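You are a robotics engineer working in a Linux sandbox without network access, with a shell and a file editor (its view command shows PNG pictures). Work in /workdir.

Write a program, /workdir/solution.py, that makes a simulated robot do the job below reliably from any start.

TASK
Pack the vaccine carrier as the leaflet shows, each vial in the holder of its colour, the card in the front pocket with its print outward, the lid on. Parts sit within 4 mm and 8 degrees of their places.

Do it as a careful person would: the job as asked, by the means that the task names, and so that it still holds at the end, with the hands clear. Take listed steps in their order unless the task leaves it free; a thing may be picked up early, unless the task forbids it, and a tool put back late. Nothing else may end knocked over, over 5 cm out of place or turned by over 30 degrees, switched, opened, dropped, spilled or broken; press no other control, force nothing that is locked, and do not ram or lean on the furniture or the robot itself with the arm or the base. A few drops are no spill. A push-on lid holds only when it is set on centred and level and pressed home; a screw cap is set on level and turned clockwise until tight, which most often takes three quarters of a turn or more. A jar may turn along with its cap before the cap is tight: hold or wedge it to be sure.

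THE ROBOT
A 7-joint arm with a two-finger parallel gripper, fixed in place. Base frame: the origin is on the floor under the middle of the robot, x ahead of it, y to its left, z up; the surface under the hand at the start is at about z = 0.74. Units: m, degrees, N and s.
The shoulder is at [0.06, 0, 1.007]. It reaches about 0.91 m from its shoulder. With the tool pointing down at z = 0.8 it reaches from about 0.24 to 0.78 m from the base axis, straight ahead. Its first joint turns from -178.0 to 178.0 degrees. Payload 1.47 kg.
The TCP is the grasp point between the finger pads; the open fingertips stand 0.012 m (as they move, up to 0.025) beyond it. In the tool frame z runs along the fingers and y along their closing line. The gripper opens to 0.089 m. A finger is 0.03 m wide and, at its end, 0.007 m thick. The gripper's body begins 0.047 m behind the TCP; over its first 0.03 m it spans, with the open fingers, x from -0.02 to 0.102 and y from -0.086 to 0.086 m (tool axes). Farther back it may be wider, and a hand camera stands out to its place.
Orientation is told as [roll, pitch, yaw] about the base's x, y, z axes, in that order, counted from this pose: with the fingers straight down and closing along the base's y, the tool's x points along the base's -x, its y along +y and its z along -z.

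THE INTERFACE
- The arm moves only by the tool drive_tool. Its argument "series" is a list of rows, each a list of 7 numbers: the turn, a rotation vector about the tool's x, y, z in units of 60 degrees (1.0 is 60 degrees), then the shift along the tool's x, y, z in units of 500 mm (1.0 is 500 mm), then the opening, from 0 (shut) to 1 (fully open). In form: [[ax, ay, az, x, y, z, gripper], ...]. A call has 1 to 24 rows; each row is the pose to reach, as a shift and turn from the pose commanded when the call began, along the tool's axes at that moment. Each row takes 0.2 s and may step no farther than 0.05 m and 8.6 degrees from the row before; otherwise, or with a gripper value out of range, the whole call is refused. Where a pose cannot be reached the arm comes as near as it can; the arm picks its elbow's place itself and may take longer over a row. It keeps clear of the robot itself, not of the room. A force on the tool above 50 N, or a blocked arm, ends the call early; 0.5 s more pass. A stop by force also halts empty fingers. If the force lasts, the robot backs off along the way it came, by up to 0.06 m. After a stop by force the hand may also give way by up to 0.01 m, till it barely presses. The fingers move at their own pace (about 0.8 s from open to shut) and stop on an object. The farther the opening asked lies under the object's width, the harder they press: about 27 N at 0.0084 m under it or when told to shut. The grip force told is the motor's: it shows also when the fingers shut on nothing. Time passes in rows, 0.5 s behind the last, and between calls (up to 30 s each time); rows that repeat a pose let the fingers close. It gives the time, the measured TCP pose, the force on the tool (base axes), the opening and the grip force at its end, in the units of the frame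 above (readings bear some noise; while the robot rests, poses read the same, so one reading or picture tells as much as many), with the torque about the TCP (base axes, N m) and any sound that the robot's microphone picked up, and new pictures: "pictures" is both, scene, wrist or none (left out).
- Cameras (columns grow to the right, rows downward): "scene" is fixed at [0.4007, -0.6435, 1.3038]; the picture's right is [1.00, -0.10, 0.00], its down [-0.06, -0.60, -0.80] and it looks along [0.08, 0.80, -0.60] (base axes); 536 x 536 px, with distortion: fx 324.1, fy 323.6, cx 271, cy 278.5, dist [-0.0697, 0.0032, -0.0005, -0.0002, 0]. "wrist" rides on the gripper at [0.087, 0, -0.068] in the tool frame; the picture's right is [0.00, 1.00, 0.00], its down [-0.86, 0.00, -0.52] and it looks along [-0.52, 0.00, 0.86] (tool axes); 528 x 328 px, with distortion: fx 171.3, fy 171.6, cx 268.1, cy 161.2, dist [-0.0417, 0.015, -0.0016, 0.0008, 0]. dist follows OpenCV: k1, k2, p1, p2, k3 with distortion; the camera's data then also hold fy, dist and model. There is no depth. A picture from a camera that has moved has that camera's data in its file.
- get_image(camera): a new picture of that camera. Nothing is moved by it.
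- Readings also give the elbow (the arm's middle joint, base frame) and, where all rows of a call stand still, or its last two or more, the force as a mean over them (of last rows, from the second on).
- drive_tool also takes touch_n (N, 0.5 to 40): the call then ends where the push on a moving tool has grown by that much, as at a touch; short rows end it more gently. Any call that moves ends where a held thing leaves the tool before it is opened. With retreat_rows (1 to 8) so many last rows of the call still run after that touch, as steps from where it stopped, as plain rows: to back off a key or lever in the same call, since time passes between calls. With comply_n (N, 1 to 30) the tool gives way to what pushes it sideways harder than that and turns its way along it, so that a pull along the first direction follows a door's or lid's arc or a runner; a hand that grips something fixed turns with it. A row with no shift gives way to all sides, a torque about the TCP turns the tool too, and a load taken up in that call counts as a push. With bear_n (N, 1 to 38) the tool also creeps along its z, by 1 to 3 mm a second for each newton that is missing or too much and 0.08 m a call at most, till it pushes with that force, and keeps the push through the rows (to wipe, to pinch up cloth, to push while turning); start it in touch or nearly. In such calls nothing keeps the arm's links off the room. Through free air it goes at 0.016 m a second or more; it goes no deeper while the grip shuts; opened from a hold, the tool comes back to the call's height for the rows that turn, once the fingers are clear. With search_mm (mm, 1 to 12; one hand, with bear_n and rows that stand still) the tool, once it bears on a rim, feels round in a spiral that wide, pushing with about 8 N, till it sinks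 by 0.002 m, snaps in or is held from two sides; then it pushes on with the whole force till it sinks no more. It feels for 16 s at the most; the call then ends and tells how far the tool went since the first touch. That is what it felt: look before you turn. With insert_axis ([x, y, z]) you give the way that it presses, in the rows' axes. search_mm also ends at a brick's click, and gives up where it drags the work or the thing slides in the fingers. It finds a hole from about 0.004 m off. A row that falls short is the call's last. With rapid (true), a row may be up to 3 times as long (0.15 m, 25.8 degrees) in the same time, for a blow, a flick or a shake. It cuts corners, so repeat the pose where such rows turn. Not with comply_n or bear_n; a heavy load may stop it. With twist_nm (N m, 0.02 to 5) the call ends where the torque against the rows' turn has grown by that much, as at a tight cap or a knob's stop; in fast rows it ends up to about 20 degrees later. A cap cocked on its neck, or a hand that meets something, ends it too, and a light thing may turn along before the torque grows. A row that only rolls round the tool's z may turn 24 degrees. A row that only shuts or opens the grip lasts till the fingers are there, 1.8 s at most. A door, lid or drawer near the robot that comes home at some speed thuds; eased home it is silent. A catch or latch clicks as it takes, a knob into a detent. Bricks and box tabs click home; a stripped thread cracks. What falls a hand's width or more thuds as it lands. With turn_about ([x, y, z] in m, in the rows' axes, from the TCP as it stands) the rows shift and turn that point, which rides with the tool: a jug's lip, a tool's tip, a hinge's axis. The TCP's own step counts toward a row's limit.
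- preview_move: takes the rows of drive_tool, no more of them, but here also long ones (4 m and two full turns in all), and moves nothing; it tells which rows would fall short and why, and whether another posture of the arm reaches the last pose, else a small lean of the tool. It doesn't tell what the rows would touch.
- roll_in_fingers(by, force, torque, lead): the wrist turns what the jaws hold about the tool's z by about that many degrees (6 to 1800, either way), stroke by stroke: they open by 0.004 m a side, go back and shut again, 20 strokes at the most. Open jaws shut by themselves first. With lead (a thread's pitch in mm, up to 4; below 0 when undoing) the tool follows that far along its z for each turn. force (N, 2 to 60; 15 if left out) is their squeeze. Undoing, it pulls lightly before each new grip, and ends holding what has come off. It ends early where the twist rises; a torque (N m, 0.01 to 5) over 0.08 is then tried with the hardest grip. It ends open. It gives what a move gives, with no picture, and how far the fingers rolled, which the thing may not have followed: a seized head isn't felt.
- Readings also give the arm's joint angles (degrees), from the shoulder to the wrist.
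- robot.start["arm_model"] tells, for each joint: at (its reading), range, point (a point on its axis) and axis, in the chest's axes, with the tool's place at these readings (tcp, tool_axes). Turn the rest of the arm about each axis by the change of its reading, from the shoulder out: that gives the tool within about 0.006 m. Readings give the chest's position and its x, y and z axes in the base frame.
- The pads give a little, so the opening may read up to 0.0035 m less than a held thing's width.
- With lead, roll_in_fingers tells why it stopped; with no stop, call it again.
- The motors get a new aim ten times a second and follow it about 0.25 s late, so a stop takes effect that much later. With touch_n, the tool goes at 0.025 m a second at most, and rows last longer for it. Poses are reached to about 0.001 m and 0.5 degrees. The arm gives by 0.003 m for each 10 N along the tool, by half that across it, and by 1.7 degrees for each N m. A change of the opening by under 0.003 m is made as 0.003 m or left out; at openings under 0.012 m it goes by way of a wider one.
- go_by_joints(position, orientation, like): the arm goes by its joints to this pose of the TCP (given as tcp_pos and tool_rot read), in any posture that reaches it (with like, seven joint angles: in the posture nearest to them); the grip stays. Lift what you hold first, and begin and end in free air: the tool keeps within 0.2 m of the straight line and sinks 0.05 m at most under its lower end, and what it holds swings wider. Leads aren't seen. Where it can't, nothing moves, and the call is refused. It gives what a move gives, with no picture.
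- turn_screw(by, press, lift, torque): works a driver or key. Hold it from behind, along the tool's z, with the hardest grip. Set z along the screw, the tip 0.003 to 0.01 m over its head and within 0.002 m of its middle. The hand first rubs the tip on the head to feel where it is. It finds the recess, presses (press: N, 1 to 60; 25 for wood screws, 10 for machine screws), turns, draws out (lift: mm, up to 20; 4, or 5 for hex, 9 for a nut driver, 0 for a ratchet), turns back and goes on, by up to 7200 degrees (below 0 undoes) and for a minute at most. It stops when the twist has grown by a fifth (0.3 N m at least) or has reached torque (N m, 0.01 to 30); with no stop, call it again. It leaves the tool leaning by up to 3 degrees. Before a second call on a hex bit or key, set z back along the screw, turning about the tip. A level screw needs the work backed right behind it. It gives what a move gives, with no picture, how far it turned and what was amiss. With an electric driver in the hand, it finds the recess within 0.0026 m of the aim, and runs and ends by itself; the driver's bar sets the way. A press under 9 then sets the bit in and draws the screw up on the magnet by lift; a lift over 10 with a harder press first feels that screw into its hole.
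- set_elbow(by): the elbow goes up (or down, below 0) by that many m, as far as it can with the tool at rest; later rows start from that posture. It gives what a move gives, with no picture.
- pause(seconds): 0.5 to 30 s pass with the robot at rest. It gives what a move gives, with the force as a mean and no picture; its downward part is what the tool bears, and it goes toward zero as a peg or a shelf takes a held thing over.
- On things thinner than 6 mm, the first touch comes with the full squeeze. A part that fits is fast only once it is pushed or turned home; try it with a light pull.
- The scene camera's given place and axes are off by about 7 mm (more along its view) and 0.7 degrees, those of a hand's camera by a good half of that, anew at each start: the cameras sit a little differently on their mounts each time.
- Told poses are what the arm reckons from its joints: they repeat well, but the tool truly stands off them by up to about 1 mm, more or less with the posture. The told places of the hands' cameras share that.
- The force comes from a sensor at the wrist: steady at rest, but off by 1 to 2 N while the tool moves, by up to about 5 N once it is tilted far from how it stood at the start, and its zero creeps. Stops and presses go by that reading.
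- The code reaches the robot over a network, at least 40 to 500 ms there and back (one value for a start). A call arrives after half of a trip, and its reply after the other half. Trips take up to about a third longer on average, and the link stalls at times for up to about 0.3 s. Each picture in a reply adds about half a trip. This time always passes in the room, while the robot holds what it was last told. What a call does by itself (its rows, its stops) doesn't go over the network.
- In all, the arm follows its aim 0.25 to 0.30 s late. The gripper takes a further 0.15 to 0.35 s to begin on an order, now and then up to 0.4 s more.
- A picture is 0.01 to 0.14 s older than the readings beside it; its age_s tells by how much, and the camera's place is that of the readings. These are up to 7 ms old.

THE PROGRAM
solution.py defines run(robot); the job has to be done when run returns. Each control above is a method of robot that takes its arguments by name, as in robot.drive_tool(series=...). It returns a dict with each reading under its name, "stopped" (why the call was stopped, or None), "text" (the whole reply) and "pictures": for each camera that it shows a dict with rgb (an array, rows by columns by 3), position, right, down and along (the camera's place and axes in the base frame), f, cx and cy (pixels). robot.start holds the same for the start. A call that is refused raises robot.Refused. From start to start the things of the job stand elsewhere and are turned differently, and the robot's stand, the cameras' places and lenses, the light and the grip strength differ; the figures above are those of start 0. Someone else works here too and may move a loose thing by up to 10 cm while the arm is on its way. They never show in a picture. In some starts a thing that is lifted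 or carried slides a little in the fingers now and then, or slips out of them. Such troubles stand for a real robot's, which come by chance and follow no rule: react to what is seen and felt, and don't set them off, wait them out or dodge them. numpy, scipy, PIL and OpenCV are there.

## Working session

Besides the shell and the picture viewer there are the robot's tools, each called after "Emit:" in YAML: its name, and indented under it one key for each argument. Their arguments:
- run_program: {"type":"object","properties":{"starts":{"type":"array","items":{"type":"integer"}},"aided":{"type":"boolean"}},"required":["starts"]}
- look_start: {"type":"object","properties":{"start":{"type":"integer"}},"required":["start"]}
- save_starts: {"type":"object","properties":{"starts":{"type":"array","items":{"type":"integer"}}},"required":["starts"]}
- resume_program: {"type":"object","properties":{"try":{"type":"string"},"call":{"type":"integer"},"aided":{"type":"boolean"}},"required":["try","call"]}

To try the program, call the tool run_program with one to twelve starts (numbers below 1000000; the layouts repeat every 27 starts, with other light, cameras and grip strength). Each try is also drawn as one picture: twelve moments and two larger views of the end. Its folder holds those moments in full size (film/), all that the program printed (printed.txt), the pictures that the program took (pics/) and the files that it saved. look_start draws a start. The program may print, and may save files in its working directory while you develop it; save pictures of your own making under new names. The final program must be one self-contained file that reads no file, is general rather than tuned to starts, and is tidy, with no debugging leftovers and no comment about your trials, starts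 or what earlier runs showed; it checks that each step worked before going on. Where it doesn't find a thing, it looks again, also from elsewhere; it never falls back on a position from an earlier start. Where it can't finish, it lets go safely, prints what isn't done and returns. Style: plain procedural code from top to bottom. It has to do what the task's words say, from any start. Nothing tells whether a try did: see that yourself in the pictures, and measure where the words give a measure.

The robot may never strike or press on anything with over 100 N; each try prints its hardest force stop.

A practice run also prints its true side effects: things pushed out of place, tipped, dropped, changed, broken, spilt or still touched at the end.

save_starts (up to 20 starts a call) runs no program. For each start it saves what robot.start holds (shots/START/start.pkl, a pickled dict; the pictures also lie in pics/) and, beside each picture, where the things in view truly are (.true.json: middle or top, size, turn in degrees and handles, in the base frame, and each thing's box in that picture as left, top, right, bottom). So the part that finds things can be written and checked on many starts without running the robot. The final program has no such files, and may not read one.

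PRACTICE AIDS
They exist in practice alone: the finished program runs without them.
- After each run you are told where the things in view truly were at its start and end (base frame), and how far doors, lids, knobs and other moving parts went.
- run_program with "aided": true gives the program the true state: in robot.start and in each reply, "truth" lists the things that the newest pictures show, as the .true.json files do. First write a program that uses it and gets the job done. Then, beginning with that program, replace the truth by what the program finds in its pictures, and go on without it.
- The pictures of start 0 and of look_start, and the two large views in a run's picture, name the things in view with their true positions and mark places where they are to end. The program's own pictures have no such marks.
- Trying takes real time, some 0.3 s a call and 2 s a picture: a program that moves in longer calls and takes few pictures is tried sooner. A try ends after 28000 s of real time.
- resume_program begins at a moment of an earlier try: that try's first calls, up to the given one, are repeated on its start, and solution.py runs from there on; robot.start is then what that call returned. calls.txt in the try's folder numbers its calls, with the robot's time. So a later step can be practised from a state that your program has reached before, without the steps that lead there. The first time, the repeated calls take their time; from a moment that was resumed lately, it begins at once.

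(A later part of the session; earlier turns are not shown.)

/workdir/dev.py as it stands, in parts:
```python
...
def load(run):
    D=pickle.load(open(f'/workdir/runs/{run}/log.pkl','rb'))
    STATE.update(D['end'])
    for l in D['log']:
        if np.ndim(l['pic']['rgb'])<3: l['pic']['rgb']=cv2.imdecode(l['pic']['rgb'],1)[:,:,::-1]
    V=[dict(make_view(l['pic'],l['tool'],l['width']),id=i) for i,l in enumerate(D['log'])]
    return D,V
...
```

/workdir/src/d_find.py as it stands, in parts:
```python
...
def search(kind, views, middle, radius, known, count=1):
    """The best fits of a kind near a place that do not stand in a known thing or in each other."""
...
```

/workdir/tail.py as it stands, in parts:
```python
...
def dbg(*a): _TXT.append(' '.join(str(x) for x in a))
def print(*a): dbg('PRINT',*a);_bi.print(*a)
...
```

```bash
cd /workdir && cat src/b_vision.py; cat tail.py; cat exp3.py
```

```text
# ---------------------------------------------------------------- pictures

def make_view(picture, tool, width):
    told = np.eye(4)
    told[:3] = np.array([picture[key] for key in ('right', 'down', 'along', 'position')]).T
    rgb = np.asarray(picture['rgb'], np.float32)
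    return {'rgb': rgb, 'told': told, 'tool': tool, 'hand': moved(hand_boxes(width), tool),
            'hsv': cv2.cvtColor(cv2.GaussianBlur(rgb, (0, 0), 0.6), cv2.COLOR_RGB2HSV),
            'lens': (picture['f'], picture.get('fy', picture['f']), picture['cx'], picture['cy'],
                     *picture.get('dist', np.zeros(5)))}


def camera_of(view):
    return view['told'] @ STATE['mount']


def project(view, points):
    """The pixels of base-frame points, and which of them lie in the picture."""
    fx, fy, cx, cy, k1, k2, p1, p2, k3 = view['lens']
    local = apply(inv(camera_of(view)), points)
    depth = np.maximum(local[..., 2], 1e-3)
    x, y = np.clip(local[..., 0] / depth, -3, 3), np.clip(local[..., 1] / depth, -3, 3)
    r2 = x * x + y * y
    radial = 1 + r2 * (k1 + r2 * (k2 + r2 * k3))
    u = fx * (x * radial + 2 * p1 * x * y + p2 * (r2 + 2 * x * x)) + cx
    v = fy * (y * radial + p1 * (r2 + 2 * y * y) + 2 * p2 * x * y) + cy
    rows, columns = view['rgb'].shape[:2]
    inside = (depth > 0.03) & (r2 < 3.4) & (u > 3) & (u < columns - 4) & (v > 3) & (v < rows - 4)
    return np.stack([u, v], axis=-1), inside


def sample(image, pixels, method=cv2.INTER_LINEAR):
    return cv2.remap(image, pixels.astype(np.float32), None, method, borderMode=cv2.BORDER_REPLICATE)


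def coloured(hsv, colour):
    if colour == 'plain':
        return (hsv[..., 1] < 0.3) & (hsv[..., 2] > 50)
    hue, spread, saturation = HUES[colour]
    return (abs(wrap(hsv[..., 0] - hue)) < spread) & (hsv[..., 1] > saturation) & (hsv[..., 2] > 25)


def visible(view, points, own, rest):
    eye = camera_of(view)[:3, 3]
    return (project(view, points)[1] & ~hidden(eye, points, view['hand'], 0.0015)
            & ~hidden(eye, points, own, 0.0005, own=True) & ~hidden(eye, points, rest, 0.001))


# ---------------------------------------------------------------- fitting a model to pictures

def trace(view, kind, pose, rest, span):
    """Looks for the picture's edges within span pixels of the model's edges that are in sight.

    Gives those edges' rows and points, each one's offset in pixels (nan if it isn't found)
    and how that offset depends on the point's place."""
    edges = MODELS[kind]['edges']
    points, turn = apply(pose, edges[:, POINT]), pose[:3, :3].T
    facing = (edges[:, FACING] @ turn * unit(camera_of(view)[:3, 3] - points)).sum(1)
    keep = (facing >= 0) & visible(view, points, moved(MODELS[kind]['boxes'], pose), rest)
    edges, points = edges[keep], points[keep]
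    if not keep.any():
        return edges, points, np.zeros(0), points
    pixels = project(view, points)[0]
    slope = (project(view, points[:, None] + 1e-5 * np.eye(3))[0] - pixels[:, None]) / 1e-5
    along = unit(np.einsum('ni,nij->nj', edges[:, ALONG] @ turn, slope))
    across = along[:, ::-1] * [-1, 1]
    across *= np.sign(np.einsum('ni,nij,nj->n', edges[:, INWARD] @ turn, slope, across))[:, None]
    steps = np.arange(-span - 1.25, span + 1.3, 0.25)
    strip = pixels[:, None] + steps[:, None] * across[:, None]
    colour = sum(sample(view['rgb'], strip + k * along[:, None], cv2.INTER_CUBIC) for k in (-1, 0, 1)) / 3
    profile = np.einsum('nsc,nc->ns', colour, edges[:, CHANNEL])
    rise = profile[:, 4:] - profile[:, :-4]
    rise = np.where(edges[:, EITHER, None] > 0, abs(rise), rise)
    before, here, after, steps = rise[:, :-2], rise[:, 1:-1], rise[:, 2:], steps[3:-3]
    peaks = np.where((here >= before) & (here > after), here, 0)
    best = np.argmax(np.minimum(peaks, 2 * edges[:, CONTRAST, None]) * np.exp(-0.7 * (steps / span) ** 2), axis=1)
    a, b, c, strength = (table[np.arange(len(best)), best] for table in (before, here, after, peaks))
    offset = steps[best] + 0.125 * (a - c) / np.minimum(a - 2 * b + c, -1e-6)
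    offset[strength < np.maximum(3.5, 0.25 * edges[:, CONTRAST])] = np.nan
    return edges, points, offset, np.einsum('nij,nj->ni', slope, across)


def levers(pivot, points, pull):
    """How the offsets change with small shifts and turns of the points in the pivot's axes."""
    pull = pull @ pivot[:3, :3]
    return np.hstack([pull, np.cross(apply(inv(pivot), points), pull)])


def fit(kind, pose, views, rest, freedom, pivot=None, spans=(3, 2, 1.5), calibrate=False):
    """Moves a model onto the pictures' edges. freedom holds the likely size of the three shifts
    and three turns in the pivot's frame; with calibrate, the camera's mount is fitted as well.

    Gives the pose, the share of edges and of colour spots that agree, and the number of edges in sight."""
    shape = MODELS[kind]
    pivot = pose if pivot is None else pivot
    groups = int(shape['edges'][-1, GROUP]) + 1
    mount = [0.004] * 3 + [0.008] * 3 if calibrate else [0] * 6
    scale = np.hstack([freedom[:3], np.radians(freedom[3:]), mount, [0.2] * groups])
    total, start, mounted = np.zeros(len(scale)), pose, STATE['mount']
    for span in spans:
        rows, errors, seen = [], [], 0
        for view in views:
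            edges, points, offset, pull = trace(view, kind, pose, rest, span)
            found = np.isfinite(offset)
            seen += len(found)
            bias = np.eye(groups)[edges[:, GROUP].astype(int)]
            rows.append(np.hstack([levers(pivot, points, pull), -levers(camera_of(view), points, pull), bias])[found])
            errors.append(offset[found])
        rows, errors = np.vstack(rows) * scale, np.hstack(errors)
        errors += rows[:, :12] @ total[:12]
        for width in np.array([3, 1.5, 1, 1]) * max(0.35, span / 5):
            weights = 1 / (1 + ((errors - rows @ total) / width) ** 2) / 0.5 ** 2
            total = np.linalg.solve(rows.T * weights @ rows + np.eye(len(scale)), rows.T @ (weights * errors))
        pose = pivot @ nudge((total * scale)[:6]) @ inv(pivot) @ start
        STATE['mount'] = mounted @ nudge((total * scale)[6:12])
    agree = (abs(errors - rows @ total) < 0.7).sum() / max(seen, 1)
    return {'pose': pose, 'edges': agree, 'colour': colour_match(kind, pose, views, rest), 'seen': seen}


def merit(result):
    return result['edges'] * (0.5 + 0.5 * np.fmin(result['colour'], 1)) * (result['seen'] >= 10)


def best_fit(kind, poses, views, rest, freedom, pivot):
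    """The best of the fits from several guesses; the first guess is the likeliest and wins a close race."""
    first = fit(kind, poses[0], views, rest, freedom, pivot)
    rival = max((fit(kind, pose, views, rest, freedom, pivot, spans=(7, 4, 2.5, 1.5)) for pose in poses), key=merit)
    return rival if merit(rival) > merit(first) + 0.17 else first


def colour_match(kind, pose, views, rest):
    """The least share, over the model's colours, of its spots in sight that show their colour (nan: none in sight)."""
    shape, matches = MODELS[kind], {}
    points = apply(pose, shape['spots'])
    for view in views:
        if kind == 'card' and apply(inv(pose), camera_of(view)[:3, 3])[0] > -0.03:
            continue
        shown = visible(view, points, moved(shape['boxes'], pose), rest)
        hsv = sample(view['hsv'], project(view, points)[0][None], cv2.INTER_NEAREST)[0]
        for k in np.flatnonzero(shown):
            matches.setdefault(shape['colours'][k], []).append(coloured(hsv[k], shape['colours'][k]))
    return min((np.mean(hits) for hits in matches.values()), default=np.nan)


# ---------------------------------------------------------------- searching a picture

GRID = 0.002


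def guesses(kind, view, middle, radius, floor, count):
    """The likeliest upright poses of a thing near a place, from a level map of one picture."""
    shape = MODELS[kind]
    edges = shape['edges'][shape['edges'][:, ALONG][:, 2] == 0]
    edges = edges[::1 + len(edges) // 90]
    size = norm(np.vstack([edges[:, POINT], shape['spots']])[:, :2], axis=1).max()
    stride, border = 1 + int(size / 0.09), int(size / GRID) + 2
    cells = np.arange(-int(radius / GRID) - border, int(radius / GRID) + border + 1) * GRID
    xs, ys = np.meshgrid(middle[0] + cells, middle[1] + cells, indexing='ij')
    inner, maps = len(cells) - 2 * border, {}

    def level(z):
        if z not in maps:
            pixels, inside = project(view, np.stack([xs, ys, np.full_like(xs, floor + z)], axis=-1))
            rgb = sample(view['rgb'], pixels)
            maps[z] = (inside, sample(view['hsv'], pixels, cv2.INTER_NEAREST),
                       cv2.Sobel(rgb, -1, 0, 1, scale=0.25), cv2.Sobel(rgb, -1, 1, 0, scale=0.25))
        return maps[z]

    def evidence(z, colour=None, channel=None, contrast=None, either=None, sector=None):
        key = z, colour, channel, contrast, either, sector
        if key not in maps:
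            inside, hsv, rise_x, rise_y = level(z)
            if colour:
                value = coloured(hsv, colour).astype(np.float32)
            else:
                cos, sin = np.float32(np.cos(sector * np.pi / 8)), np.float32(np.sin(sector * np.pi / 8))
                rise_x, rise_y = rise_x @ np.float32(channel), rise_y @ np.float32(channel)
                across, along = cos * rise_x + sin * rise_y, cos * rise_y - sin * rise_x
                value = np.clip(((abs(across) if either else across) - 0.7 * abs(along)) / contrast, 0, 1)
            maps[key] = cv2.dilate((100 * value * inside).astype(np.uint16), np.ones((stride, stride), np.uint8))
        return maps[key]

    def window(table, point):
        i, j = border + np.rint(point[:2] / GRID).astype(int)
        return table[i:i + inner:stride, j:j + inner:stride]

    yaws = np.arange(0, shape['period'] or 1, min(8, np.degrees(1.5 * stride * GRID / size)))
    best = best_yaw = 0
    for yaw in yaws:
        turn = frame(yaw=yaw)
        inward = apply(turn, edges[:, INWARD])
        sectors = np.rint(np.arctan2(inward[:, 1], inward[:, 0]) * 8 / np.pi).astype(int) % 16
        lines = sum(window(evidence(point[2], None, tuple(row[CHANNEL]), row[CONTRAST], row[EITHER], sector), point)
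                    for row, point, sector in zip(edges, apply(turn, edges[:, POINT]), sectors))
        colours = sum(window(evidence(point[2], colour), point)
                      for point, colour in zip(apply(turn, shape['spots']), shape['colours']))
        score = lines.astype(np.float32) * colours / (1e4 * len(edges) * len(shape['spots']))
        best_yaw, best = np.where(score > best, yaw, best_yaw), np.maximum(score, best)
    xs, ys, poses = window(xs, np.zeros(2)), window(ys, np.zeros(2)), []
    while len(poses) < count and best.max() > 0.1:
        peak = np.unravel_index(best.argmax(), best.shape)
        poses.append(frame(xs[peak], ys[peak], floor, best_yaw[peak]))
        best[np.hypot(xs - xs[peak], ys - ys[peak]) < 0.015] = 0
    return poses




# ======== dev logging
import pickle as _pk, time as _tm, traceback as _tb, copy as _cp, builtins as _bi
_LOG=[];_TXT=[];_N=[1];_TR=[None]
def dbg(*a): _TXT.append(' '.join(str(x) for x in a))
def print(*a): dbg('PRINT',*a);_bi.print(*a)
def ps(T): return '(%.4f %.4f %.4f y%.1f t%.1f)'%(*T[:3,3],yaw_of(T),tilt_of(T))
def rs(r): return ps(r['pose'])+' e%.2f c%.2f n%d'%(r['edges'],r['colour'],r['seen'])
def _snapstate(): return _cp.deepcopy({k:v for k,v in STATE.items() if k not in('robot','reply')})
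def _centre(h): return apply(h['pose'],[0,0,height_of(h)/2])
def _true(h):
    if not _TR[0]: return None
    word={'cover':'cover','pack':'pack','card':'card','lid':'lid','vial':'capped','holder':'holder','thermometer':'thermo','carrier':'vaccine carrier'}[family(h)]
    T=[t for t in _TR[0] if word in t['name'] or (word=='cover' and 'pad' in t['name'])]
    return min(T,key=lambda t:norm(np.array(t['centre'])-_centre(h))) if T else None
def look():
    r=STATE['robot'].get_image(camera='wrist');pic=r['pictures']['wrist']
    v=make_view(pic,STATE['tool'],STATE['reply']['width']);v['id']=len(_LOG)
    who='/'.join(f.name for f in _tb.extract_stack()[-5:-1] if f.name not in('run','_run0','<module>','w','pack','persist'))
    small=dict(pic,rgb=cv2.imencode('.jpg',np.asarray(pic['rgb'],np.uint8)[:,:,::-1],[cv2.IMWRITE_JPEG_QUALITY,96,cv2.IMWRITE_JPEG_SAMPLING_FACTOR,cv2.IMWRITE_JPEG_SAMPLING_FACTOR_444])[1])
    T=r.get('truth');_TR[0]=T['things'] if isinstance(T,dict) else T
    _LOG.append(dict(pic=small,tool=STATE['tool'],width=STATE['reply']['width'],state=_snapstate(),who=who,truth=_TR[0],call=_N[0]))
    dbg('LOOK',v['id'],who,'call',_N[0],np.round(coordinates(STATE['tool']),3).tolist(),'q',np.round(STATE['reply']['joint angles']).astype(int).tolist())
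    _N[0]+=1
    h=STATE['held'];t=h and _true(h)
    if t: dbg('  TRUTH',h['kind'],t['name'],'tool-frame diff',np.round((np.array(t['centre'])-_centre(h))@STATE['tool'][:3,:3]*1000,1).tolist(),'tilt',t['tilt'],'w',STATE['reply']['width'])
    return v
_drive0=drive
def drive(poses,**o):
    try: return _drive0(poses,**o)
    finally:
        r=STATE['reply'];_N[0]+=1;err=norm(STATE['tool'][:3,3]-poses[-1][:3,3])
        if r['stopped'] or err>.003 or o or norm(r['contact_force'])>6: dbg('  drive',_N[0]-1,o,'t',r['time_s'],'stop',(r['stopped'] or '')[:60],'err %.4f'%err,r['tcp_pos'],'F',r['contact_force'],'w',r['width'],r['joint angles'] if err>.003 and not r['stopped'] else '')
        for k in r:
            if 'sound' in k or 'hear' in k: dbg('  SOUND',_N[0]-1,r[k])
_fit0=fit
def fit(kind,pose,views,*a,**k):
    r=_fit0(kind,pose,views,*a,**k)
    st=_tb.extract_stack();who=st[-3 if st[-2].name=='measure' else -2].name
    if who not in('search','best_fit','<genexpr>') and (who!='review' or (merit(r)<.45 and r['seen']>.3*len(MODELS[kind]['edges']))):
        d=inv(pose)@r['pose']
        dbg('  fit',who,kind,[v.get('id') for v in views],rs(r),'d',np.round(d[:3,3]*1000,1).tolist(),np.round(Rotation.from_matrix(d[:3,:3]).as_rotvec(degrees=True),1).tolist())
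    return r
_bf0=best_fit
def best_fit(kind,poses,views,*a):
    r=_bf0(kind,poses,views,*a);d=inv(poses[0])@r['pose']
    dbg('  fit',_tb.extract_stack()[-2].name,kind,[v.get('id') for v in views],rs(r),'d',np.round(d[:3,3]*1000,1).tolist(),np.round(Rotation.from_matrix(d[:3,:3]).as_rotvec(degrees=True),1).tolist())
    return r
def _wrap(name,before=None,after=None):
    f=globals()[name]
    def w(*a,**k):
        if before: before(*a,**k)
        r=f(*a,**k)
        if after: after(r,*a,**k)
        return r
    globals()[name]=w
def _count(*a): _N[0]+=1
_wrap('go_home',None,_count)
_wrap('search',None,lambda r,kind,views,*a,**k: dbg('  search',kind,[v.get('id') for v in views],'; '.join(rs(x) for x in r)))
_wrap('choose',None,lambda c,t,p: dbg('PLAN',t['kind'],*(['effort %.1f'%c['effort'],np.round(coordinates(t['pose']@c['tool']),3).tolist(),np.round(coordinates(p['base']['pose']@c['seat']@c['tool']),3).tolist()] if c else ['NONE'])))
_wrap('pick',None,lambda r,t: dbg('PICKED',t['kind'],STATE['reply']['width'],STATE['reply']['gripper_force'],STATE['reply']['contact_force']))
_wrap('lower',None,lambda r,t,p,s: dbg('LOWERED',t['kind'],r,s,'depth %.1f'%(1000*(t['pose']-p['base']['pose']@t['grip']['seat'])[2,3]),STATE['reply']['contact_force'],ps(inv(p['base']['pose'])@t['pose'])))
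def _seated(r,t,p):
    q=_true(t);s=''
    if q: s='true-wanted %s tilt %s'%(np.round((np.array(q['centre'])-apply(p['base']['pose']@p['pose'],[0,0,height_of(t)/2]))@STATE['carrier']['pose'][:3,:3]*1000,1).tolist(),q['tilt'])
    dbg('SEATED',t['kind'],r,s)
_wrap('seated',None,_seated)
_run0=run
def run(robot):
    t=_tm.process_time()
    try: globals().get('experiment',_run0)(robot)
    except Exception: print(_tb.format_exc())
    dbg('END cpu %.0f time'%(_tm.process_time()-t),STATE['reply']['time_s'],'calls',_N[0],'pics',len(_LOG))
    _pk.dump(dict(log=_LOG,end=_snapstate()),open('log.pkl','wb'));open('dbg.txt','w').write('\n'.join(_TXT)+'\n')
    _bi.print(_TXT[-1])
def named(kind): return next(t for t in STATE['things'] if t['kind']==kind)
def experiment(robot):
    begin(robot);free_hand();find_carrier();survey();t=named('cover')
    def rep(tag,axis):
        r=STATE['reply'];s='%s w %.4f gf %.1f stop %s'%(tag,r['width'],r['gripper_force'],bool(r['stopped']))
        drive([STATE['tool']]*5);r=STATE['reply'];s+=' | later w %.4f gf %.1f stop %s'%(r['width'],r['gripper_force'],bool(r['stopped']))
        v=look();best=[]
        for k in np.arange(.6,1.03,.02):
            q=np.eye(4);q[axis,axis]=k;f=_fit0('cover',t['pose']@q,[v],boxes_of(others(t)),(.002,.002,.0003,0,0,1));best.append((round(merit(f),2),round(k,2)))
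        dbg('GRIP',s,'scale',[(float(a),float(b)) for a,b in sorted(best)[-2:]])
    for axis,h,w,seq in (1,180,.060,(.057,.054,.051,.054,.057,.060,.074,.0555,.074)),(0,90,.018,(.017,.014,.017,.020,.032,.016,.032)):
        g=grasp(w,(0,0,.0187),h,10);set_opening(w+.014)
        travel(raised(t['pose']@g['tool'],.035));refit(t,[look()]);glide(t['pose']@g['tool'],.003)
        for o in seq: set_opening(o);rep('%.4f'%o,axis)
        rise()
```

```bash
cd /workdir && ls runs | tail -20; for d in runs/018*; do echo $d; grep -n "GRIP\|drive" $d/dbg.txt | cut -c1-220; done
```

```text
012_start4
013_start3
013_start4
014_start3
014_start4
015_start4
016_start10
016_start21
016_start5
016_start6
016_start8
016_start9
017_start10
017_start11
017_start13
017_start14
017_start21
017_start9
018_start10
018_start4
runs/018_start10
31:GRIP 0.0570 w 0.0564 gf 2.4 stop False | later w 0.0559 gf 1.4 stop False scale [(0.63, 0.92), (0.64, 0.96)]
33:GRIP 0.0540 w 0.0541 gf 2.1 stop False | later w 0.0541 gf 2.0 stop False scale [(0.68, 0.86), (0.78, 0.9)]
35:GRIP 0.0510 w 0.0513 gf 3.6 stop False | later w 0.0513 gf 3.3 stop False scale [(0.71, 0.82), (0.71, 0.84)]
37:GRIP 0.0540 w 0.0520 gf 21.5 stop False | later w 0.0529 gf 14.2 stop False scale [(0.68, 0.86), (0.69, 0.84)]
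39:GRIP 0.0570 w 0.0568 gf 1.1 stop False | later w 0.0568 gf 1.3 stop False scale [(0.67, 0.96), (0.83, 0.94)]
41:GRIP 0.0600 w 0.0596 gf 0.2 stop False | later w 0.0600 gf 0.4 stop False scale [(0.64, 1.02), (0.72, 1.0)]
43:GRIP 0.0740 w 0.0729 gf 0.1 stop False | later w 0.0729 gf 0.1 stop False scale [(0.65, 0.94), (0.78, 1.0)]
45:GRIP 0.0555 w 0.0552 gf 2.5 stop False | later w 0.0547 gf 2.4 stop False scale [(0.7, 1.0), (0.76, 0.9)]
47:GRIP 0.0740 w 0.0736 gf 0.1 stop False | later w 0.0736 gf 0.1 stop False scale [(0.61, 0.8), (0.81, 1.0)]
51:GRIP 0.0170 w 0.0177 gf 2.6 stop False | later w 0.0173 gf 1.0 stop False scale [(0.73, 0.96), (0.81, 0.94)]
53:GRIP 0.0140 w 0.0152 gf 6.1 stop False | later w 0.0147 gf 3.9 stop False scale [(0.6, 0.98), (0.8, 0.82)]
55:GRIP 0.0170 w 0.0177 gf 0.4 stop False | later w 0.0179 gf 0.8 stop False scale [(0.65, 0.98), (0.67, 1.0)]
57:GRIP 0.0200 w 0.0207 gf 0.0 stop False | later w 0.0207 gf 0.0 stop False scale [(0.58, 1.02), (0.72, 1.0)]
59:GRIP 0.0320 w 0.0315 gf 0.1 stop False | later w 0.0315 gf 0.2 stop False scale [(0.66, 1.02), (0.72, 1.0)]
61:GRIP 0.0160 w 0.0173 gf 2.9 stop False | later w 0.0163 gf 1.9 stop False scale [(0.73, 0.94), (0.83, 0.92)]
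63:GRIP 0.0320 w 0.0313 gf 0.1 stop False | later w 0.0313 gf 0.1 stop False scale [(0.66, 1.02), (0.75, 1.0)]
runs/018_start4
31:GRIP 0.0570 w 0.0573 gf 1.3 stop False | later w 0.0568 gf 1.0 stop False scale [(0.77, 1.0), (0.8, 0.94)]
33:GRIP 0.0540 w 0.0545 gf 2.0 stop False | later w 0.0545 gf 2.3 stop False scale [(0.74, 0.96), (0.85, 0.9)]
35:GRIP 0.0510 w 0.0520 gf 3.6 stop False | later w 0.0520 gf 3.2 stop False scale [(0.79, 1.02), (0.86, 0.86)]
36:  drive 38 {} t 83.7 stop stopped in row 3: the held thing left the tool; the commande err 0.0005 [0.5661, -0.2436, 0.785] F [-0.1, -0.4, 0.0] w 0.0568 
38:GRIP 0.0540 w 0.0536 gf 9.8 stop False | later w 0.0568 gf 7.6 stop True scale [(0.81, 0.96), (0.82, 1.02)]
39:  drive 41 {} t 87.2 stop stopped in row 5: the held thing left the tool; the commande err 0.0010 [0.5661, -0.2436, 0.7845] F [-0.1, -0.5, -0.1] w 0.0665 
41:GRIP 0.0570 w 0.0573 gf 3.3 stop False | later w 0.0665 gf 0.1 stop True scale [(0.78, 0.96), (0.81, 1.02)]
43:GRIP 0.0600 w 0.0600 gf 0.1 stop False | later w 0.0600 gf 0.0 stop False scale [(0.77, 0.96), (0.77, 0.98)]
45:GRIP 0.0740 w 0.0731 gf 0.0 stop False | later w 0.0731 gf 0.2 stop False scale [(0.79, 0.98), (0.85, 1.0)]
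47:GRIP 0.0555 w 0.0559 gf 1.8 stop False | later w 0.0557 gf 1.2 stop False scale [(0.84, 1.02), (0.85, 0.98)]
49:GRIP 0.0740 w 0.0736 gf 0.0 stop False | later w 0.0736 gf 0.1 stop False scale [(0.78, 0.98), (0.81, 1.0)]
53:GRIP 0.0170 w 0.0177 gf 2.2 stop False | later w 0.0173 gf 1.4 stop False scale [(0.81, 0.96), (0.85, 0.94)]
55:GRIP 0.0140 w 0.0161 gf 4.4 stop False | later w 0.0156 gf 3.2 stop False scale [(0.8, 0.86), (0.82, 0.84)]
57:GRIP 0.0170 w 0.0152 gf 3.4 stop False | later w 0.0152 gf 3.3 stop False scale [(0.69, 1.0), (0.78, 0.84)]
59:GRIP 0.0200 w 0.0200 gf 0.0 stop False | later w 0.0200 gf 0.1 stop False scale [(0.76, 1.0), (0.88, 0.98)]
61:GRIP 0.0320 w 0.0320 gf 0.1 stop False | later w 0.0320 gf 0.0 stop False scale [(0.69, 0.96), (0.88, 0.98)]
63:GRIP 0.0160 w 0.0173 gf 2.1 stop False | later w 0.0248 gf 0.1 stop False scale [(0.71, 0.92), (0.83, 0.9)]
65:GRIP 0.0320 w 0.0313 gf 0.0 stop False | later w 0.0313 gf 0.0 stop False scale [(0.7, 1.0), (0.86, 0.98)]
```

```bash
cd /workdir && cat stats.py; python3 stats.py 017 | head -80
```

```text
import re,glob,sys,collections,numpy as np
S=collections.defaultdict(list);M=collections.defaultdict(list);L=collections.defaultdict(list)
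for f in [g for a in sys.argv[1:] for g in sorted(glob.glob(f'runs/{a}_*/dbg.txt'))]:
    for l in open(f):
        m=re.match(r'SEATED (.*?) (True|False) true-wanted \[(.*?)\] tilt (\d+)',l)
        if m:
            v=np.array(eval(m[3]+','+m[4]));k=m[1].split()[-1]
            if abs(v[:3]).max()<25: S[k].append(v)
        if l.startswith('SEATED') and 'False' in l: print(f,l.strip())
        m=re.match(r'  fit (\S+) (.*?) \[(.*?)\] .* e(\S+) c(\S+) n(\d+)',l)
        if m and int(m[6])>=10: M[m[1],m[2].split()[-1],m[3].count(',')+1].append(float(m[4])*(.5+.5*np.fmin(float(m[5]),1)))
        m=re.match(r'LOWERED (.*?) (True|False) \((.*?)\) depth (\S+)',l)
        if m: L[m[1].split()[-1],m[2]].append(float(m[4]))
for k,v in S.items(): v=np.array(v);print(k,len(v),'mean',v.mean(0).round(1),'maxabs',abs(v).max(0))
for k in sorted(M): v=np.sort(M[k]);print(k,len(v),v[:4].round(2),'med %.2f'%np.median(v))
for k in sorted(L): v=np.sort(L[k]);print(k,len(v),v[:2],np.median(v),v[-3:])
holder 12 mean [0.4 0.4 1.1 0. ] maxabs [1.9 1.1 1.8 0. ]
vial 48 mean [ 0.1 -0.2  0.3  0. ] maxabs [2.6 2.4 1.  0. ]
thermometer 6 mean [0.5 0.6 0.9 0. ] maxabs [1.5 1.1 1.4 0. ]
pack 24 mean [ 0.2  0.3 -0.   0. ] maxabs [1.4 1.5 0.7 0. ]
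('find_carrier', 'carrier', 6) 12 [0.89 0.9  0.91 0.91] med 0.93
('measure_hold', 'holder', 1) 15 [0.79 0.86 0.91 0.92] med 0.95
('measure_hold', 'pack', 1) 28 [0.35 0.37 0.56 0.58] med 0.71
('pick', 'cover', 1) 23 [0.06 0.6  0.63 0.67] med 0.77
('pick', 'holder', 1) 13 [0.86 0.93 0.93 0.94] med 0.95
('pick', 'pack', 1) 26 [0.59 0.7  0.72 0.72] med 0.82
('pick', 'thermometer', 1) 7 [0.88 0.88 0.96 0.96] med 0.96
('pick', 'vial', 1) 48 [0.62 0.62 0.62 0.64] med 0.85
('refit', 'cover', 1) 23 [0.95 0.95 0.95 0.95] med 0.97
('refit', 'cover', 2) 22 [0.73 0.75 0.77 0.77] med 0.82
('refit', 'holder', 1) 70 [0.7  0.72 0.85 0.86] med 0.98
('refit', 'holder', 2) 13 [0.76 0.83 0.94 0.94] med 0.98
('refit', 'pack', 1) 26 [0.61 0.62 0.62 0.64] med 0.79
('refit', 'pack', 2) 26 [0.61 0.64 0.66 0.68] med 0.79
('refit', 'thermometer', 1) 7 [0.96 0.96 0.96 1.  ] med 1.00
('refit', 'thermometer', 2) 7 [0.78 0.85 0.87 0.93] med 0.93
('refit', 'vial', 1) 48 [0.72 0.73 0.74 0.75] med 0.83
('refit', 'vial', 2) 48 [0.65 0.67 0.7  0.7 ] med 0.84
('review', 'card', 1) 1 [0.4] med 0.40
('seated', 'holder', 1) 12 [0.97 0.97 0.97 0.99] med 1.00
('seated', 'pack', 1) 24 [0.78 0.8  0.83 0.85] med 0.92
('seated', 'pack', 2) 2 [0.59 0.79] med 0.69
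('seated', 'thermometer', 1) 6 [0.88 0.92 0.98 1.  ] med 0.99
('seated', 'vial', 1) 48 [0.49 0.57 0.66 0.66] med 0.82
('seated', 'vial', 2) 1 [0.63] med 0.63
('track_carrier', 'carrier', 1) 198 [0.8 0.8 0.8 0.8] med 0.95
('holder', 'False') 1 [10.5] 10.5 [10.5]
('holder', 'True') 12 [1.  1.1] 1.55 [1.8 1.8 1.8]
('pack', 'True') 24 [-1.4 -0.8] -0.25 [ 3.8  6.3 11.4]
('thermometer', 'False') 6 [8.  8.1] 8.2 [ 8.3 19.  19.1]
('thermometer', 'True') 6 [-0.4  0.1] 0.3 [0.3 1.2 3.9]
('vial', 'True') 48 [-1.8 -1.4] 0.15000000000000002 [1.4 1.7 1.8]
```

```bash
cd /workdir && grep -n "thermometer" runs/017_start11/dbg.txt | cut -c1-200 | head -60; grep -h "TRUTH card\|PICKED card\|PICKED cover" runs/01[3-6]*/dbg.txt | cut -c1-200 | head -50
```

```text
20:  search thermometer [7, 6] (0.5843 -0.1886 0.7428 y79.2 t0.0) e0.90 c0.83 n100
244:PLAN thermometer effort 0.9 [0.585, -0.187, 0.799, 79.165, 5.0, -0.0] [0.715, 0.146, 0.841, 178.446, 5.0, 0.0]
246:  fit refit thermometer [63] (0.5844 -0.1883 0.7432 y79.1 t0.0) e1.00 c1.00 n50 d [0.3, -0.1, 0.4] [0.0, 0.0, -0.0]
248:  fit pick thermometer [64] (0.5844 -0.1881 0.7431 y78.9 t0.0) e0.96 c1.00 n50 d [0.3, 0.1, -0.1] [0.0, 0.0, -0.3]
249:  fit refit thermometer [63, 64] (0.5844 -0.1884 0.7437 y79.0 t0.0) e0.98 c1.00 n100 d [-0.0, 0.1, 0.5] [0.0, 0.0, -0.1]
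251:PICKED thermometer 0.0499 27.5 [-0.1, -0.1, -0.2]
253:  TRUTH thermometer carrier thermometer tool-frame diff [-0.0, -1.1, 7.8] tilt 0 w 0.0499
257:LOWERED thermometer False (0, 0) depth 8.3 [-0.2, -0.4, 0.8] (-0.0003 0.0010 0.0523 y179.7 t0.2)
259:  TRUTH thermometer carrier thermometer tool-frame diff [-0.5, -0.1, 7.5] tilt 0 w 0.0499
263:LOWERED thermometer False (0, 0) depth 8.0 [-0.3, -0.5, 0.9] (0.0001 0.0002 0.0520 y179.8 t0.1)
265:  TRUTH thermometer carrier thermometer tool-frame diff [0.3, -1.0, 7.7] tilt 0 w 0.0499
268:LOWERED thermometer False (0.0015, 0) depth 19.1 [-0.4, -0.3, 0.5] (0.0023 0.0001 0.0631 y179.7 t0.1)
270:  TRUTH thermometer carrier thermometer tool-frame diff [-0.4, -0.9, 7.4] tilt 0 w 0.0499
274:LOWERED thermometer False (-0.0015, 0) depth 8.1 [0.0, -0.2, 0.3] (-0.0013 -0.0005 0.0521 y-179.9 t0.1)
276:  TRUTH thermometer carrier thermometer tool-frame diff [0.0, -0.5, 7.8] tilt 0 w 0.0499
279:LOWERED thermometer False (0, 0.0015) depth 19.0 [-0.1, -0.2, 0.7] (0.0007 0.0018 0.0630 y-179.8 t0.2)
281:  TRUTH thermometer carrier thermometer tool-frame diff [-0.4, -0.3, 7.2] tilt 0 w 0.0499
285:LOWERED thermometer False (0, -0.0015) depth 8.1 [0.6, 1.1, 1.0] (0.0003 -0.0017 0.0521 y179.8 t0.1)
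286:PRINT Setback: the thermometer does not go into its place.
290:PLAN thermometer effort 0.9 [0.585, -0.186, 0.8, 78.988, 5.0, 0.0] [0.715, 0.145, 0.841, 178.475, 5.0, 0.0]
292:  fit refit thermometer [71] (0.5843 -0.1888 0.7444 y78.8 t0.0) e1.00 c1.00 n50 d [-0.5, -0.0, 0.7] [0.0, 0.0, -0.2]
294:  fit pick thermometer [72] (0.5841 -0.1885 0.7433 y78.4 t0.0) e1.00 c1.00 n50 d [0.3, 0.2, -1.1] [0.0, 0.0, -0.4]
295:  fit refit thermometer [71, 72] (0.5842 -0.1887 0.7437 y78.6 t0.0) e0.99 c1.00 n100 d [0.2, 0.2, -0.8] [0.0, 0.0, -0.2]
297:PICKED thermometer 0.0499 28.0 [-0.1, 0.0, -0.2]
299:  TRUTH thermometer carrier thermometer tool-frame diff [-0.0, -0.8, -0.1] tilt 0 w 0.0499
303:LOWERED thermometer True (0, 0) depth 3.9 [-0.5, -0.2, 1.3] (-0.0001 0.0002 0.0479 y179.8 t0.1)
306:  fit seated thermometer [74] (0.7164 0.1455 0.7855 y-1.6 t1.0) e0.88 c1.00 n50 d [-0.7, 0.3, 1.3] [-0.0, 0.9, -0.1]
307:SEATED thermometer True true-wanted [-0.1, 0.8, 0.8] tilt 0
PICKED cover 0.0147 2.6 [0.4, 0.0, -0.4]
PICKED card 0.0018 23.5 [0.0, 0.2, 0.2]
PICKED cover 0.0156 2.9 [0.1, -0.1, -0.2]
PICKED card 0.0016 23.5 [-0.3, -0.1, -0.4]
  TRUTH card record card tool-frame diff [1.8, -0.7, 1.6] tilt 0 w 0.0016
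  TRUTH card record card tool-frame diff [1.0, -0.6, 1.9] tilt 0 w 0.0016
PICKED cover 0.0156 3.0 [0.2, -0.3, -0.1]
PICKED cover 0.0156 2.8 [-0.7, 0.1, -0.7]
PICKED cover 0.0156 2.7 [-0.4, -0.1, -1.0]
PICKED cover 0.0147 3.2 [-0.4, -0.1, 0.1]
PICKED card 0.0016 22.8 [-0.7, -0.1, 0.1]
PICKED cover 0.0151 2.9 [-0.2, 0.1, -0.1]
PICKED card 0.0016 20.5 [-0.3, -0.6, -0.9]
PICKED cover 0.0151 3.4 [0.1, -1.1, -0.5]
PICKED card 0.0016 21.8 [0.1, -1.2, -0.6]
PICKED cover 0.0148 3.5 [0.5, 0.4, -0.7]
PICKED card 0.0015 20.0 [0.5, 0.3, -0.5]
PICKED cover 0.0148 3.5 [-0.4, 0.2, 0.2]
PICKED card 0.0014 23.9 [-0.4, -0.2, 0.6]
  TRUTH card record card tool-frame diff [0.2, 0.2, 0.0] tilt 1 w 0.0014
```

```bash
cd /workdir && grep -n -B6 -A3 "fell short" runs/017_start10/dbg.txt | cut -c1-260 | head -60; grep -n "PRINT" runs/017_*/dbg.txt | cut -c1-160
```

```text
402-  search cover [109, 108] 
403-LOOK 110 next_part/survey/views_from/watch call 476 [0.561, -0.182, 0.984, 159.8, 34.9, -0.3] q [65, -42, -77, 130, -72, 41, 49]
404-LOOK 111 next_part/survey/views_from/watch call 478 [0.419, -0.27, 1.03, 111.7, 5.3, -0.3] q [51, -38, -67, 115, -40, 80, 62]
405-LOOK 112 next_part/survey/views_from/watch call 481 [0.449, 0.024, 1.027, 270.1, 9.9, -0.1] q [92, -65, -60, 121, -45, 93, -46]
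406-LOOK 113 next_part/survey/views_from/watch call 483 [0.458, 0.325, 1.028, 283.7, 10.1, 0.0] q [143, -47, -81, 101, -40, 81, -36]
407-  drive 484 {} t 960.3 stop  err 0.1209 [0.4772, 0.5004, 1.0155] F [0.2, -0.4, 0.2] w 0.0552 [175.3, -56.1, -92.3, 83.0, -57.4, 73.0, 3.5]
408:PRINT Setback: the arm fell short of its goal.
409-LOOK 114 next_part/survey/views_from/watch call 487 [0.402, -0.127, 1.028, 99.2, 9.8, -0.0] q [-17, -26, 1, 133, -9, 69, 68]
410-LOOK 115 next_part/survey/views_from/watch call 489 [0.543, -0.095, 1.016, 168.6, 20.2, 0.1] q [-3, -11, -8, 128, -3, 43, 2]
411-LOOK 116 next_part/survey/views_from/watch call 491 [0.444, 0.5, 1.014, 232.7, 19.6, 0.0] q [31, 17, 25, 96, -10, 49, 6]
--
428-  search cover [126, 125] 
429-LOOK 127 next_part/survey/views_from/watch call 515 [0.56, -0.182, 0.984, 160.1, 34.8, -0.1] q [46, -16, -66, 135, -37, 20, 27]
430-LOOK 128 next_part/survey/views_from/watch call 517 [0.419, -0.269, 1.03, 111.4, 5.2, -0.1] q [32, -20, -59, 117, -22, 71, 49]
431-LOOK 129 next_part/survey/views_from/watch call 520 [0.448, 0.024, 1.028, 270.0, 10.2, 0.1] q [78, -47, -60, 123, -31, 81, -59]
432-LOOK 130 next_part/survey/views_from/watch call 522 [0.458, 0.326, 1.027, 283.6, 10.0, -0.3] q [141, -24, -93, 104, -16, 70, -53]
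433-  drive 523 {} t 1052.8 stop  err 0.1211 [0.476, 0.5003, 1.0155] F [-0.4, 0.5, 0.5] w 0.0552 [175.3, -57.2, -91.2, 82.8, -58.5, 74.0, 3.7]
434:PRINT Setback: the arm fell short of its goal.
435-LOOK 131 next_part/survey/views_from/watch call 526 [0.401, -0.127, 1.027, 98.8, 9.9, 0.0] q [-17, -26, 2, 133, -9, 69, 69]
436-LOOK 132 next_part/survey/views_from/watch call 528 [0.544, -0.094, 1.016, 168.9, 19.8, 0.1] q [-3, -11, -8, 127, -2, 44, 2]
437-LOOK 133 next_part/survey/views_from/watch call 530 [0.443, 0.5, 1.016, 232.6, 20.2, 0.3] q [30, 16, 25, 97, -10, 48, 6]
runs/017_start10/dbg.txt:305:PRINT Setback: the pack slipped out of the fingers.
runs/017_start10/dbg.txt:360:PRINT Setback: the cover slipped out of the fingers.
runs/017_start10/dbg.txt:378:PRINT Setback: no cover is to be seen.
runs/017_start10/dbg.txt:395:PRINT Setback: no cover is to be seen.
runs/017_start10/dbg.txt:408:PRINT Setback: the arm fell short of its goal.
runs/017_start10/dbg.txt:422:PRINT Setback: no cover is to be seen.
runs/017_start10/dbg.txt:434:PRINT Setback: the arm fell short of its goal.
runs/017_start10/dbg.txt:448:PRINT Setback: no cover is to be seen.
runs/017_start10/dbg.txt:449:PRINT Not done: cover, card, lid.
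runs/017_start11/dbg.txt:286:PRINT Setback: the thermometer does not go into its place.
runs/017_start11/dbg.txt:358:PRINT Setback: the pack slipped out of the fingers.
runs/017_start11/dbg.txt:421:PRINT Setback: the cover is not between the fingers as it should be.
runs/017_start11/dbg.txt:436:PRINT Setback: the cover slipped out of the fingers.
runs/017_start11/dbg.txt:448:PRINT Setback: the cover is not between the fingers as it should be.
runs/017_start11/dbg.txt:460:PRINT Setback: the cover is not between the fingers as it should be.
runs/017_start11/dbg.txt:470:PRINT Setback: the cover is not where it was.
runs/017_start11/dbg.txt:482:PRINT Setback: the cover is not between the fingers as it should be.
runs/017_start11/dbg.txt:494:PRINT Setback: the cover is not between the fingers as it should be.
runs/017_start11/dbg.txt:495:PRINT Not done: cover, card, lid.
runs/017_start13/dbg.txt:36:PRINT Setback: the orange holder slipped out of the fingers.
runs/017_start13/dbg.txt:362:PRINT Setback: the cover is not between the fingers as it should be.
runs/017_start13/dbg.txt:374:PRINT Setback: the cover is not between the fingers as it should be.
runs/017_start13/dbg.txt:387:PRINT Setback: the cover slipped out of the fingers.
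runs/017_start13/dbg.txt:399:PRINT Setback: there is no room to grip the cover.
runs/017_start13/dbg.txt:401:PRINT Setback: there is no room to grip the cover.
runs/017_start13/dbg.txt:403:PRINT Setback: there is no room to grip the cover.
runs/017_start13/dbg.txt:405:PRINT Setback: there is no room to grip the cover.
runs/017_start13/dbg.txt:406:PRINT Not done: cover, card, lid.
runs/017_start14/dbg.txt:355:PRINT Setback: the cover is not between the fingers as it should be.
runs/017_start14/dbg.txt:367:PRINT Setback: the cover is not between the fingers as it should be.
runs/017_start14/dbg.txt:380:PRINT Setback: the cover is not between the fingers as it should be.
runs/017_start14/dbg.txt:392:PRINT Setback: the cover is not between the fingers as it should be.
runs/017_start14/dbg.txt:406:PRINT Setback: the cover slipped out of the fingers.
runs/017_start14/dbg.txt:418:PRINT Setback: the cover is not between the fingers as it should be.
runs/017_start14/dbg.txt:431:PRINT Setback: the cover is not between the fingers as it should be.
runs/017_start14/dbg.txt:432:PRINT Not done: cover, card, lid.
runs/017_start21/dbg.txt:372:PRINT Setback: the cover is not between the fingers as it should be.
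runs/017_start21/dbg.txt:385:PRINT Setback: the cover slipped out of the fingers.
runs/017_start21/dbg.txt:403:PRINT Setback: no cover is to be seen.
runs/017_start21/dbg.txt:417:PRINT Setback: no cover is to be seen.
runs/017_start21/dbg.txt:432:PRINT Setback: no cover is to be seen.
runs/017_start21/dbg.txt:446:PRINT Setback: no cover is to be seen.
runs/017_start21/dbg.txt:462:PRINT Setback: no cover is to be seen.
runs/017_start21/dbg.txt:463:PRINT Not done: cover, card, lid.
runs/017_start9/dbg.txt:346:PRINT Setback: the cover is not between the fingers as it should be.
runs/017_start9/dbg.txt:358:PRINT Setback: the cover is not between the fingers as it should be.
runs/017_start9/dbg.txt:371:PRINT Setback: the cover slipped out of the fingers.
runs/017_start9/dbg.txt:389:PRINT Setback: no cover is to be seen.
runs/017_start9/dbg.txt:404:PRINT Setback: no cover is to be seen.
runs/017_start9/dbg.txt:418:PRINT Setback: no cover is to be seen.
runs/017_start9/dbg.txt:433:PRINT Setback: no cover is to be seen.
runs/017_start9/dbg.txt:434:PRINT Not done: cover, card, lid.
```

```bash
cd /workdir && python3 - <<'E'
import re,glob,numpy as np
for f in sorted(glob.glob('runs/01[67]*/dbg.txt')):
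    Q=np.array([eval(m[1]) for m in (re.search(r' q (\[.*\])',l) for l in open(f)) if m])
    print(f,len(Q),Q.min(0),Q.max(0))
E
python3 - <<'E'
import pickle
s=pickle.load(open('/workdir/shots/0/start.pkl','rb'))
print(s['arm_model']['range']);print(s.keys())
E
grep -n "LOOK" /workdir/runs/016_start9/dbg.txt | awk '{print $2,$3,$(NF-6),$(NF-5),$(NF-4),$(NF-3),$(NF-2),$(NF-1),$NF}' | sed -n '1~4p'
```

```text
runs/016_start10/dbg.txt 128 [ -74  -29    1   39  -68   36 -114] [ 46  82 115 133  22 102 122]
runs/016_start21/dbg.txt 126 [ -36  -27  -27   41  -36   32 -120] [ 44  59  33 141  47  92 148]
runs/016_start5/dbg.txt 96 [ -44  -38  -36   42  -39   12 -115] [ 66  62  61 163  32 101 120]
runs/016_start6/dbg.txt 92 [-146  -68    0   39  -38   35 -113] [ 45  63 139 141  68 102 122]
runs/016_start8/dbg.txt 109 [ -83  -24   -9   41  -40   31 -120] [ 46  59  69 135  22 102 119]
runs/016_start9/dbg.txt 129 [ -53  -24  -42   41  -35   18 -114] [ 47  57  56 127  21 102 119]
runs/017_start10/dbg.txt 140 [ -88  -65 -105   41  -72   15 -113] [174  66  74 137  34 103 121]
runs/017_start11/dbg.txt 133 [ -52  -24  -26   40  -33   14 -109] [ 36  68  53 132  14 103 121]
runs/017_start13/dbg.txt 103 [ -45  -24  -10   65  -37   29 -119] [ 32  49  66 142  32  93 122]
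runs/017_start14/dbg.txt 112 [ -37  -24  -19   64  -33   29 -119] [ 44  49  41 139  31  94 122]
runs/017_start21/dbg.txt 141 [ -36  -58 -154   55  -50   15 -120] [146  52  33 138  56  92 148]
runs/017_start9/dbg.txt 129 [ -54  -24  -27   42  -35   18 -114] [ 35  57  55 127  21 102 119]
[[-175.0, 175.0], [-116.0, 118.0], [-175.0, 175.0], [-3.0, 181.0], [-175.0, 175.0], [-95.0, 178.0], [-175.0, 175.0]]
dict_keys(['stopped', 'text', 'time_s', 'tcp_pos', 'tool_rot', 'contact_force', 'ft_torque', 'width', 'gripper_force', 'joint angles', 'elbow', 'chest position', 'chest axes', 'pictures', 'arm_model'])
0 find_carrier/spot_carrier/watch [13, -24, 0, 127, 0, 55, 0]
4 find_carrier/watch [-33, 22, 24, 92, 21, 64, -89]
8 survey/views_from/watch [-1, 0, 43, 115, 0, 44, 0]
12 put/line_up [-21, 42, 38, 69, -20, 72, -79]
16 put/line_up [-26, 32, 38, 85, -14, 73, -80]
20 put/line_up [-13, 32, 21, 78, -18, 64, 38]
24 pick [-11, 29, 45, 112, -17, 42, -48]
28 pick/watch [-10, 32, 56, 97, -22, 58, -40]
32 seated [-24, 49, 47, 63, -24, 78, -77]
36 put/line_up [-8, 46, 28, 67, -21, 72, 16]
40 put/line_up [-31, 26, 37, 89, -11, 68, -56]
44 pick [-3, 29, 41, 111, -22, 39, -10]
48 pick/watch [-1, 14, 44, 113, -16, 48, 21]
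52 seated [-1, 26, 14, 88, -17, 70, 106]
56 put/line_up [-15, 31, 30, 93, -17, 61, 17]
60 put/line_up [-20, 24, 29, 92, -14, 57, 11]
64 put/line_up [-25, 15, 34, 92, -8, 76, 8]
68 put/line_up [-8, 32, 14, 65, -18, 84, 94]
72 put/line_up [-18, 38, 43, 65, -15, 83, -74]
76 put/line_up [-9, 38, 23, 62, -16, 68, 9]
80 pick/watch [-44, 37, 16, 80, -2, 51, -31]
84 next_part/survey/views_from/watch [-44, -6, 13, 115, -8, 67, 66]
88 next_part/survey/views_from/watch [-46, 10, 17, 118, -8, 18, 5]
92 next_part/survey/views_from/watch [15, 24, 39, 94, -22, 43, 14]
96 next_part/survey/views_from/watch [-1, 11, 30, 108, -8, 38, 5]
100 next_part/survey/views_from/watch [-2, -8, 21, 116, 13, 68, -75]
104 next_part/survey/views_from/watch [15, 0, 27, 116, 0, 44, 0]
108 next_part/survey/views_from/watch [-8, -11, -12, 119, 8, 72, -92]
112 next_part/survey/views_from/watch [-9, 3, -14, 112, 1, 45, -1]
116 next_part/survey/views_from/watch [-21, 16, -28, 90, 6, 72, 27]
120 next_part/survey/views_from/watch [-2, -6, -27, 114, -13, 68, 70]
124 next_part/survey/views_from/watch [-1, 10, -29, 118, 12, 19, -8]
128 next_part/survey/views_from/watch [47, 19, 0, 94, 0, 41, 0]
```

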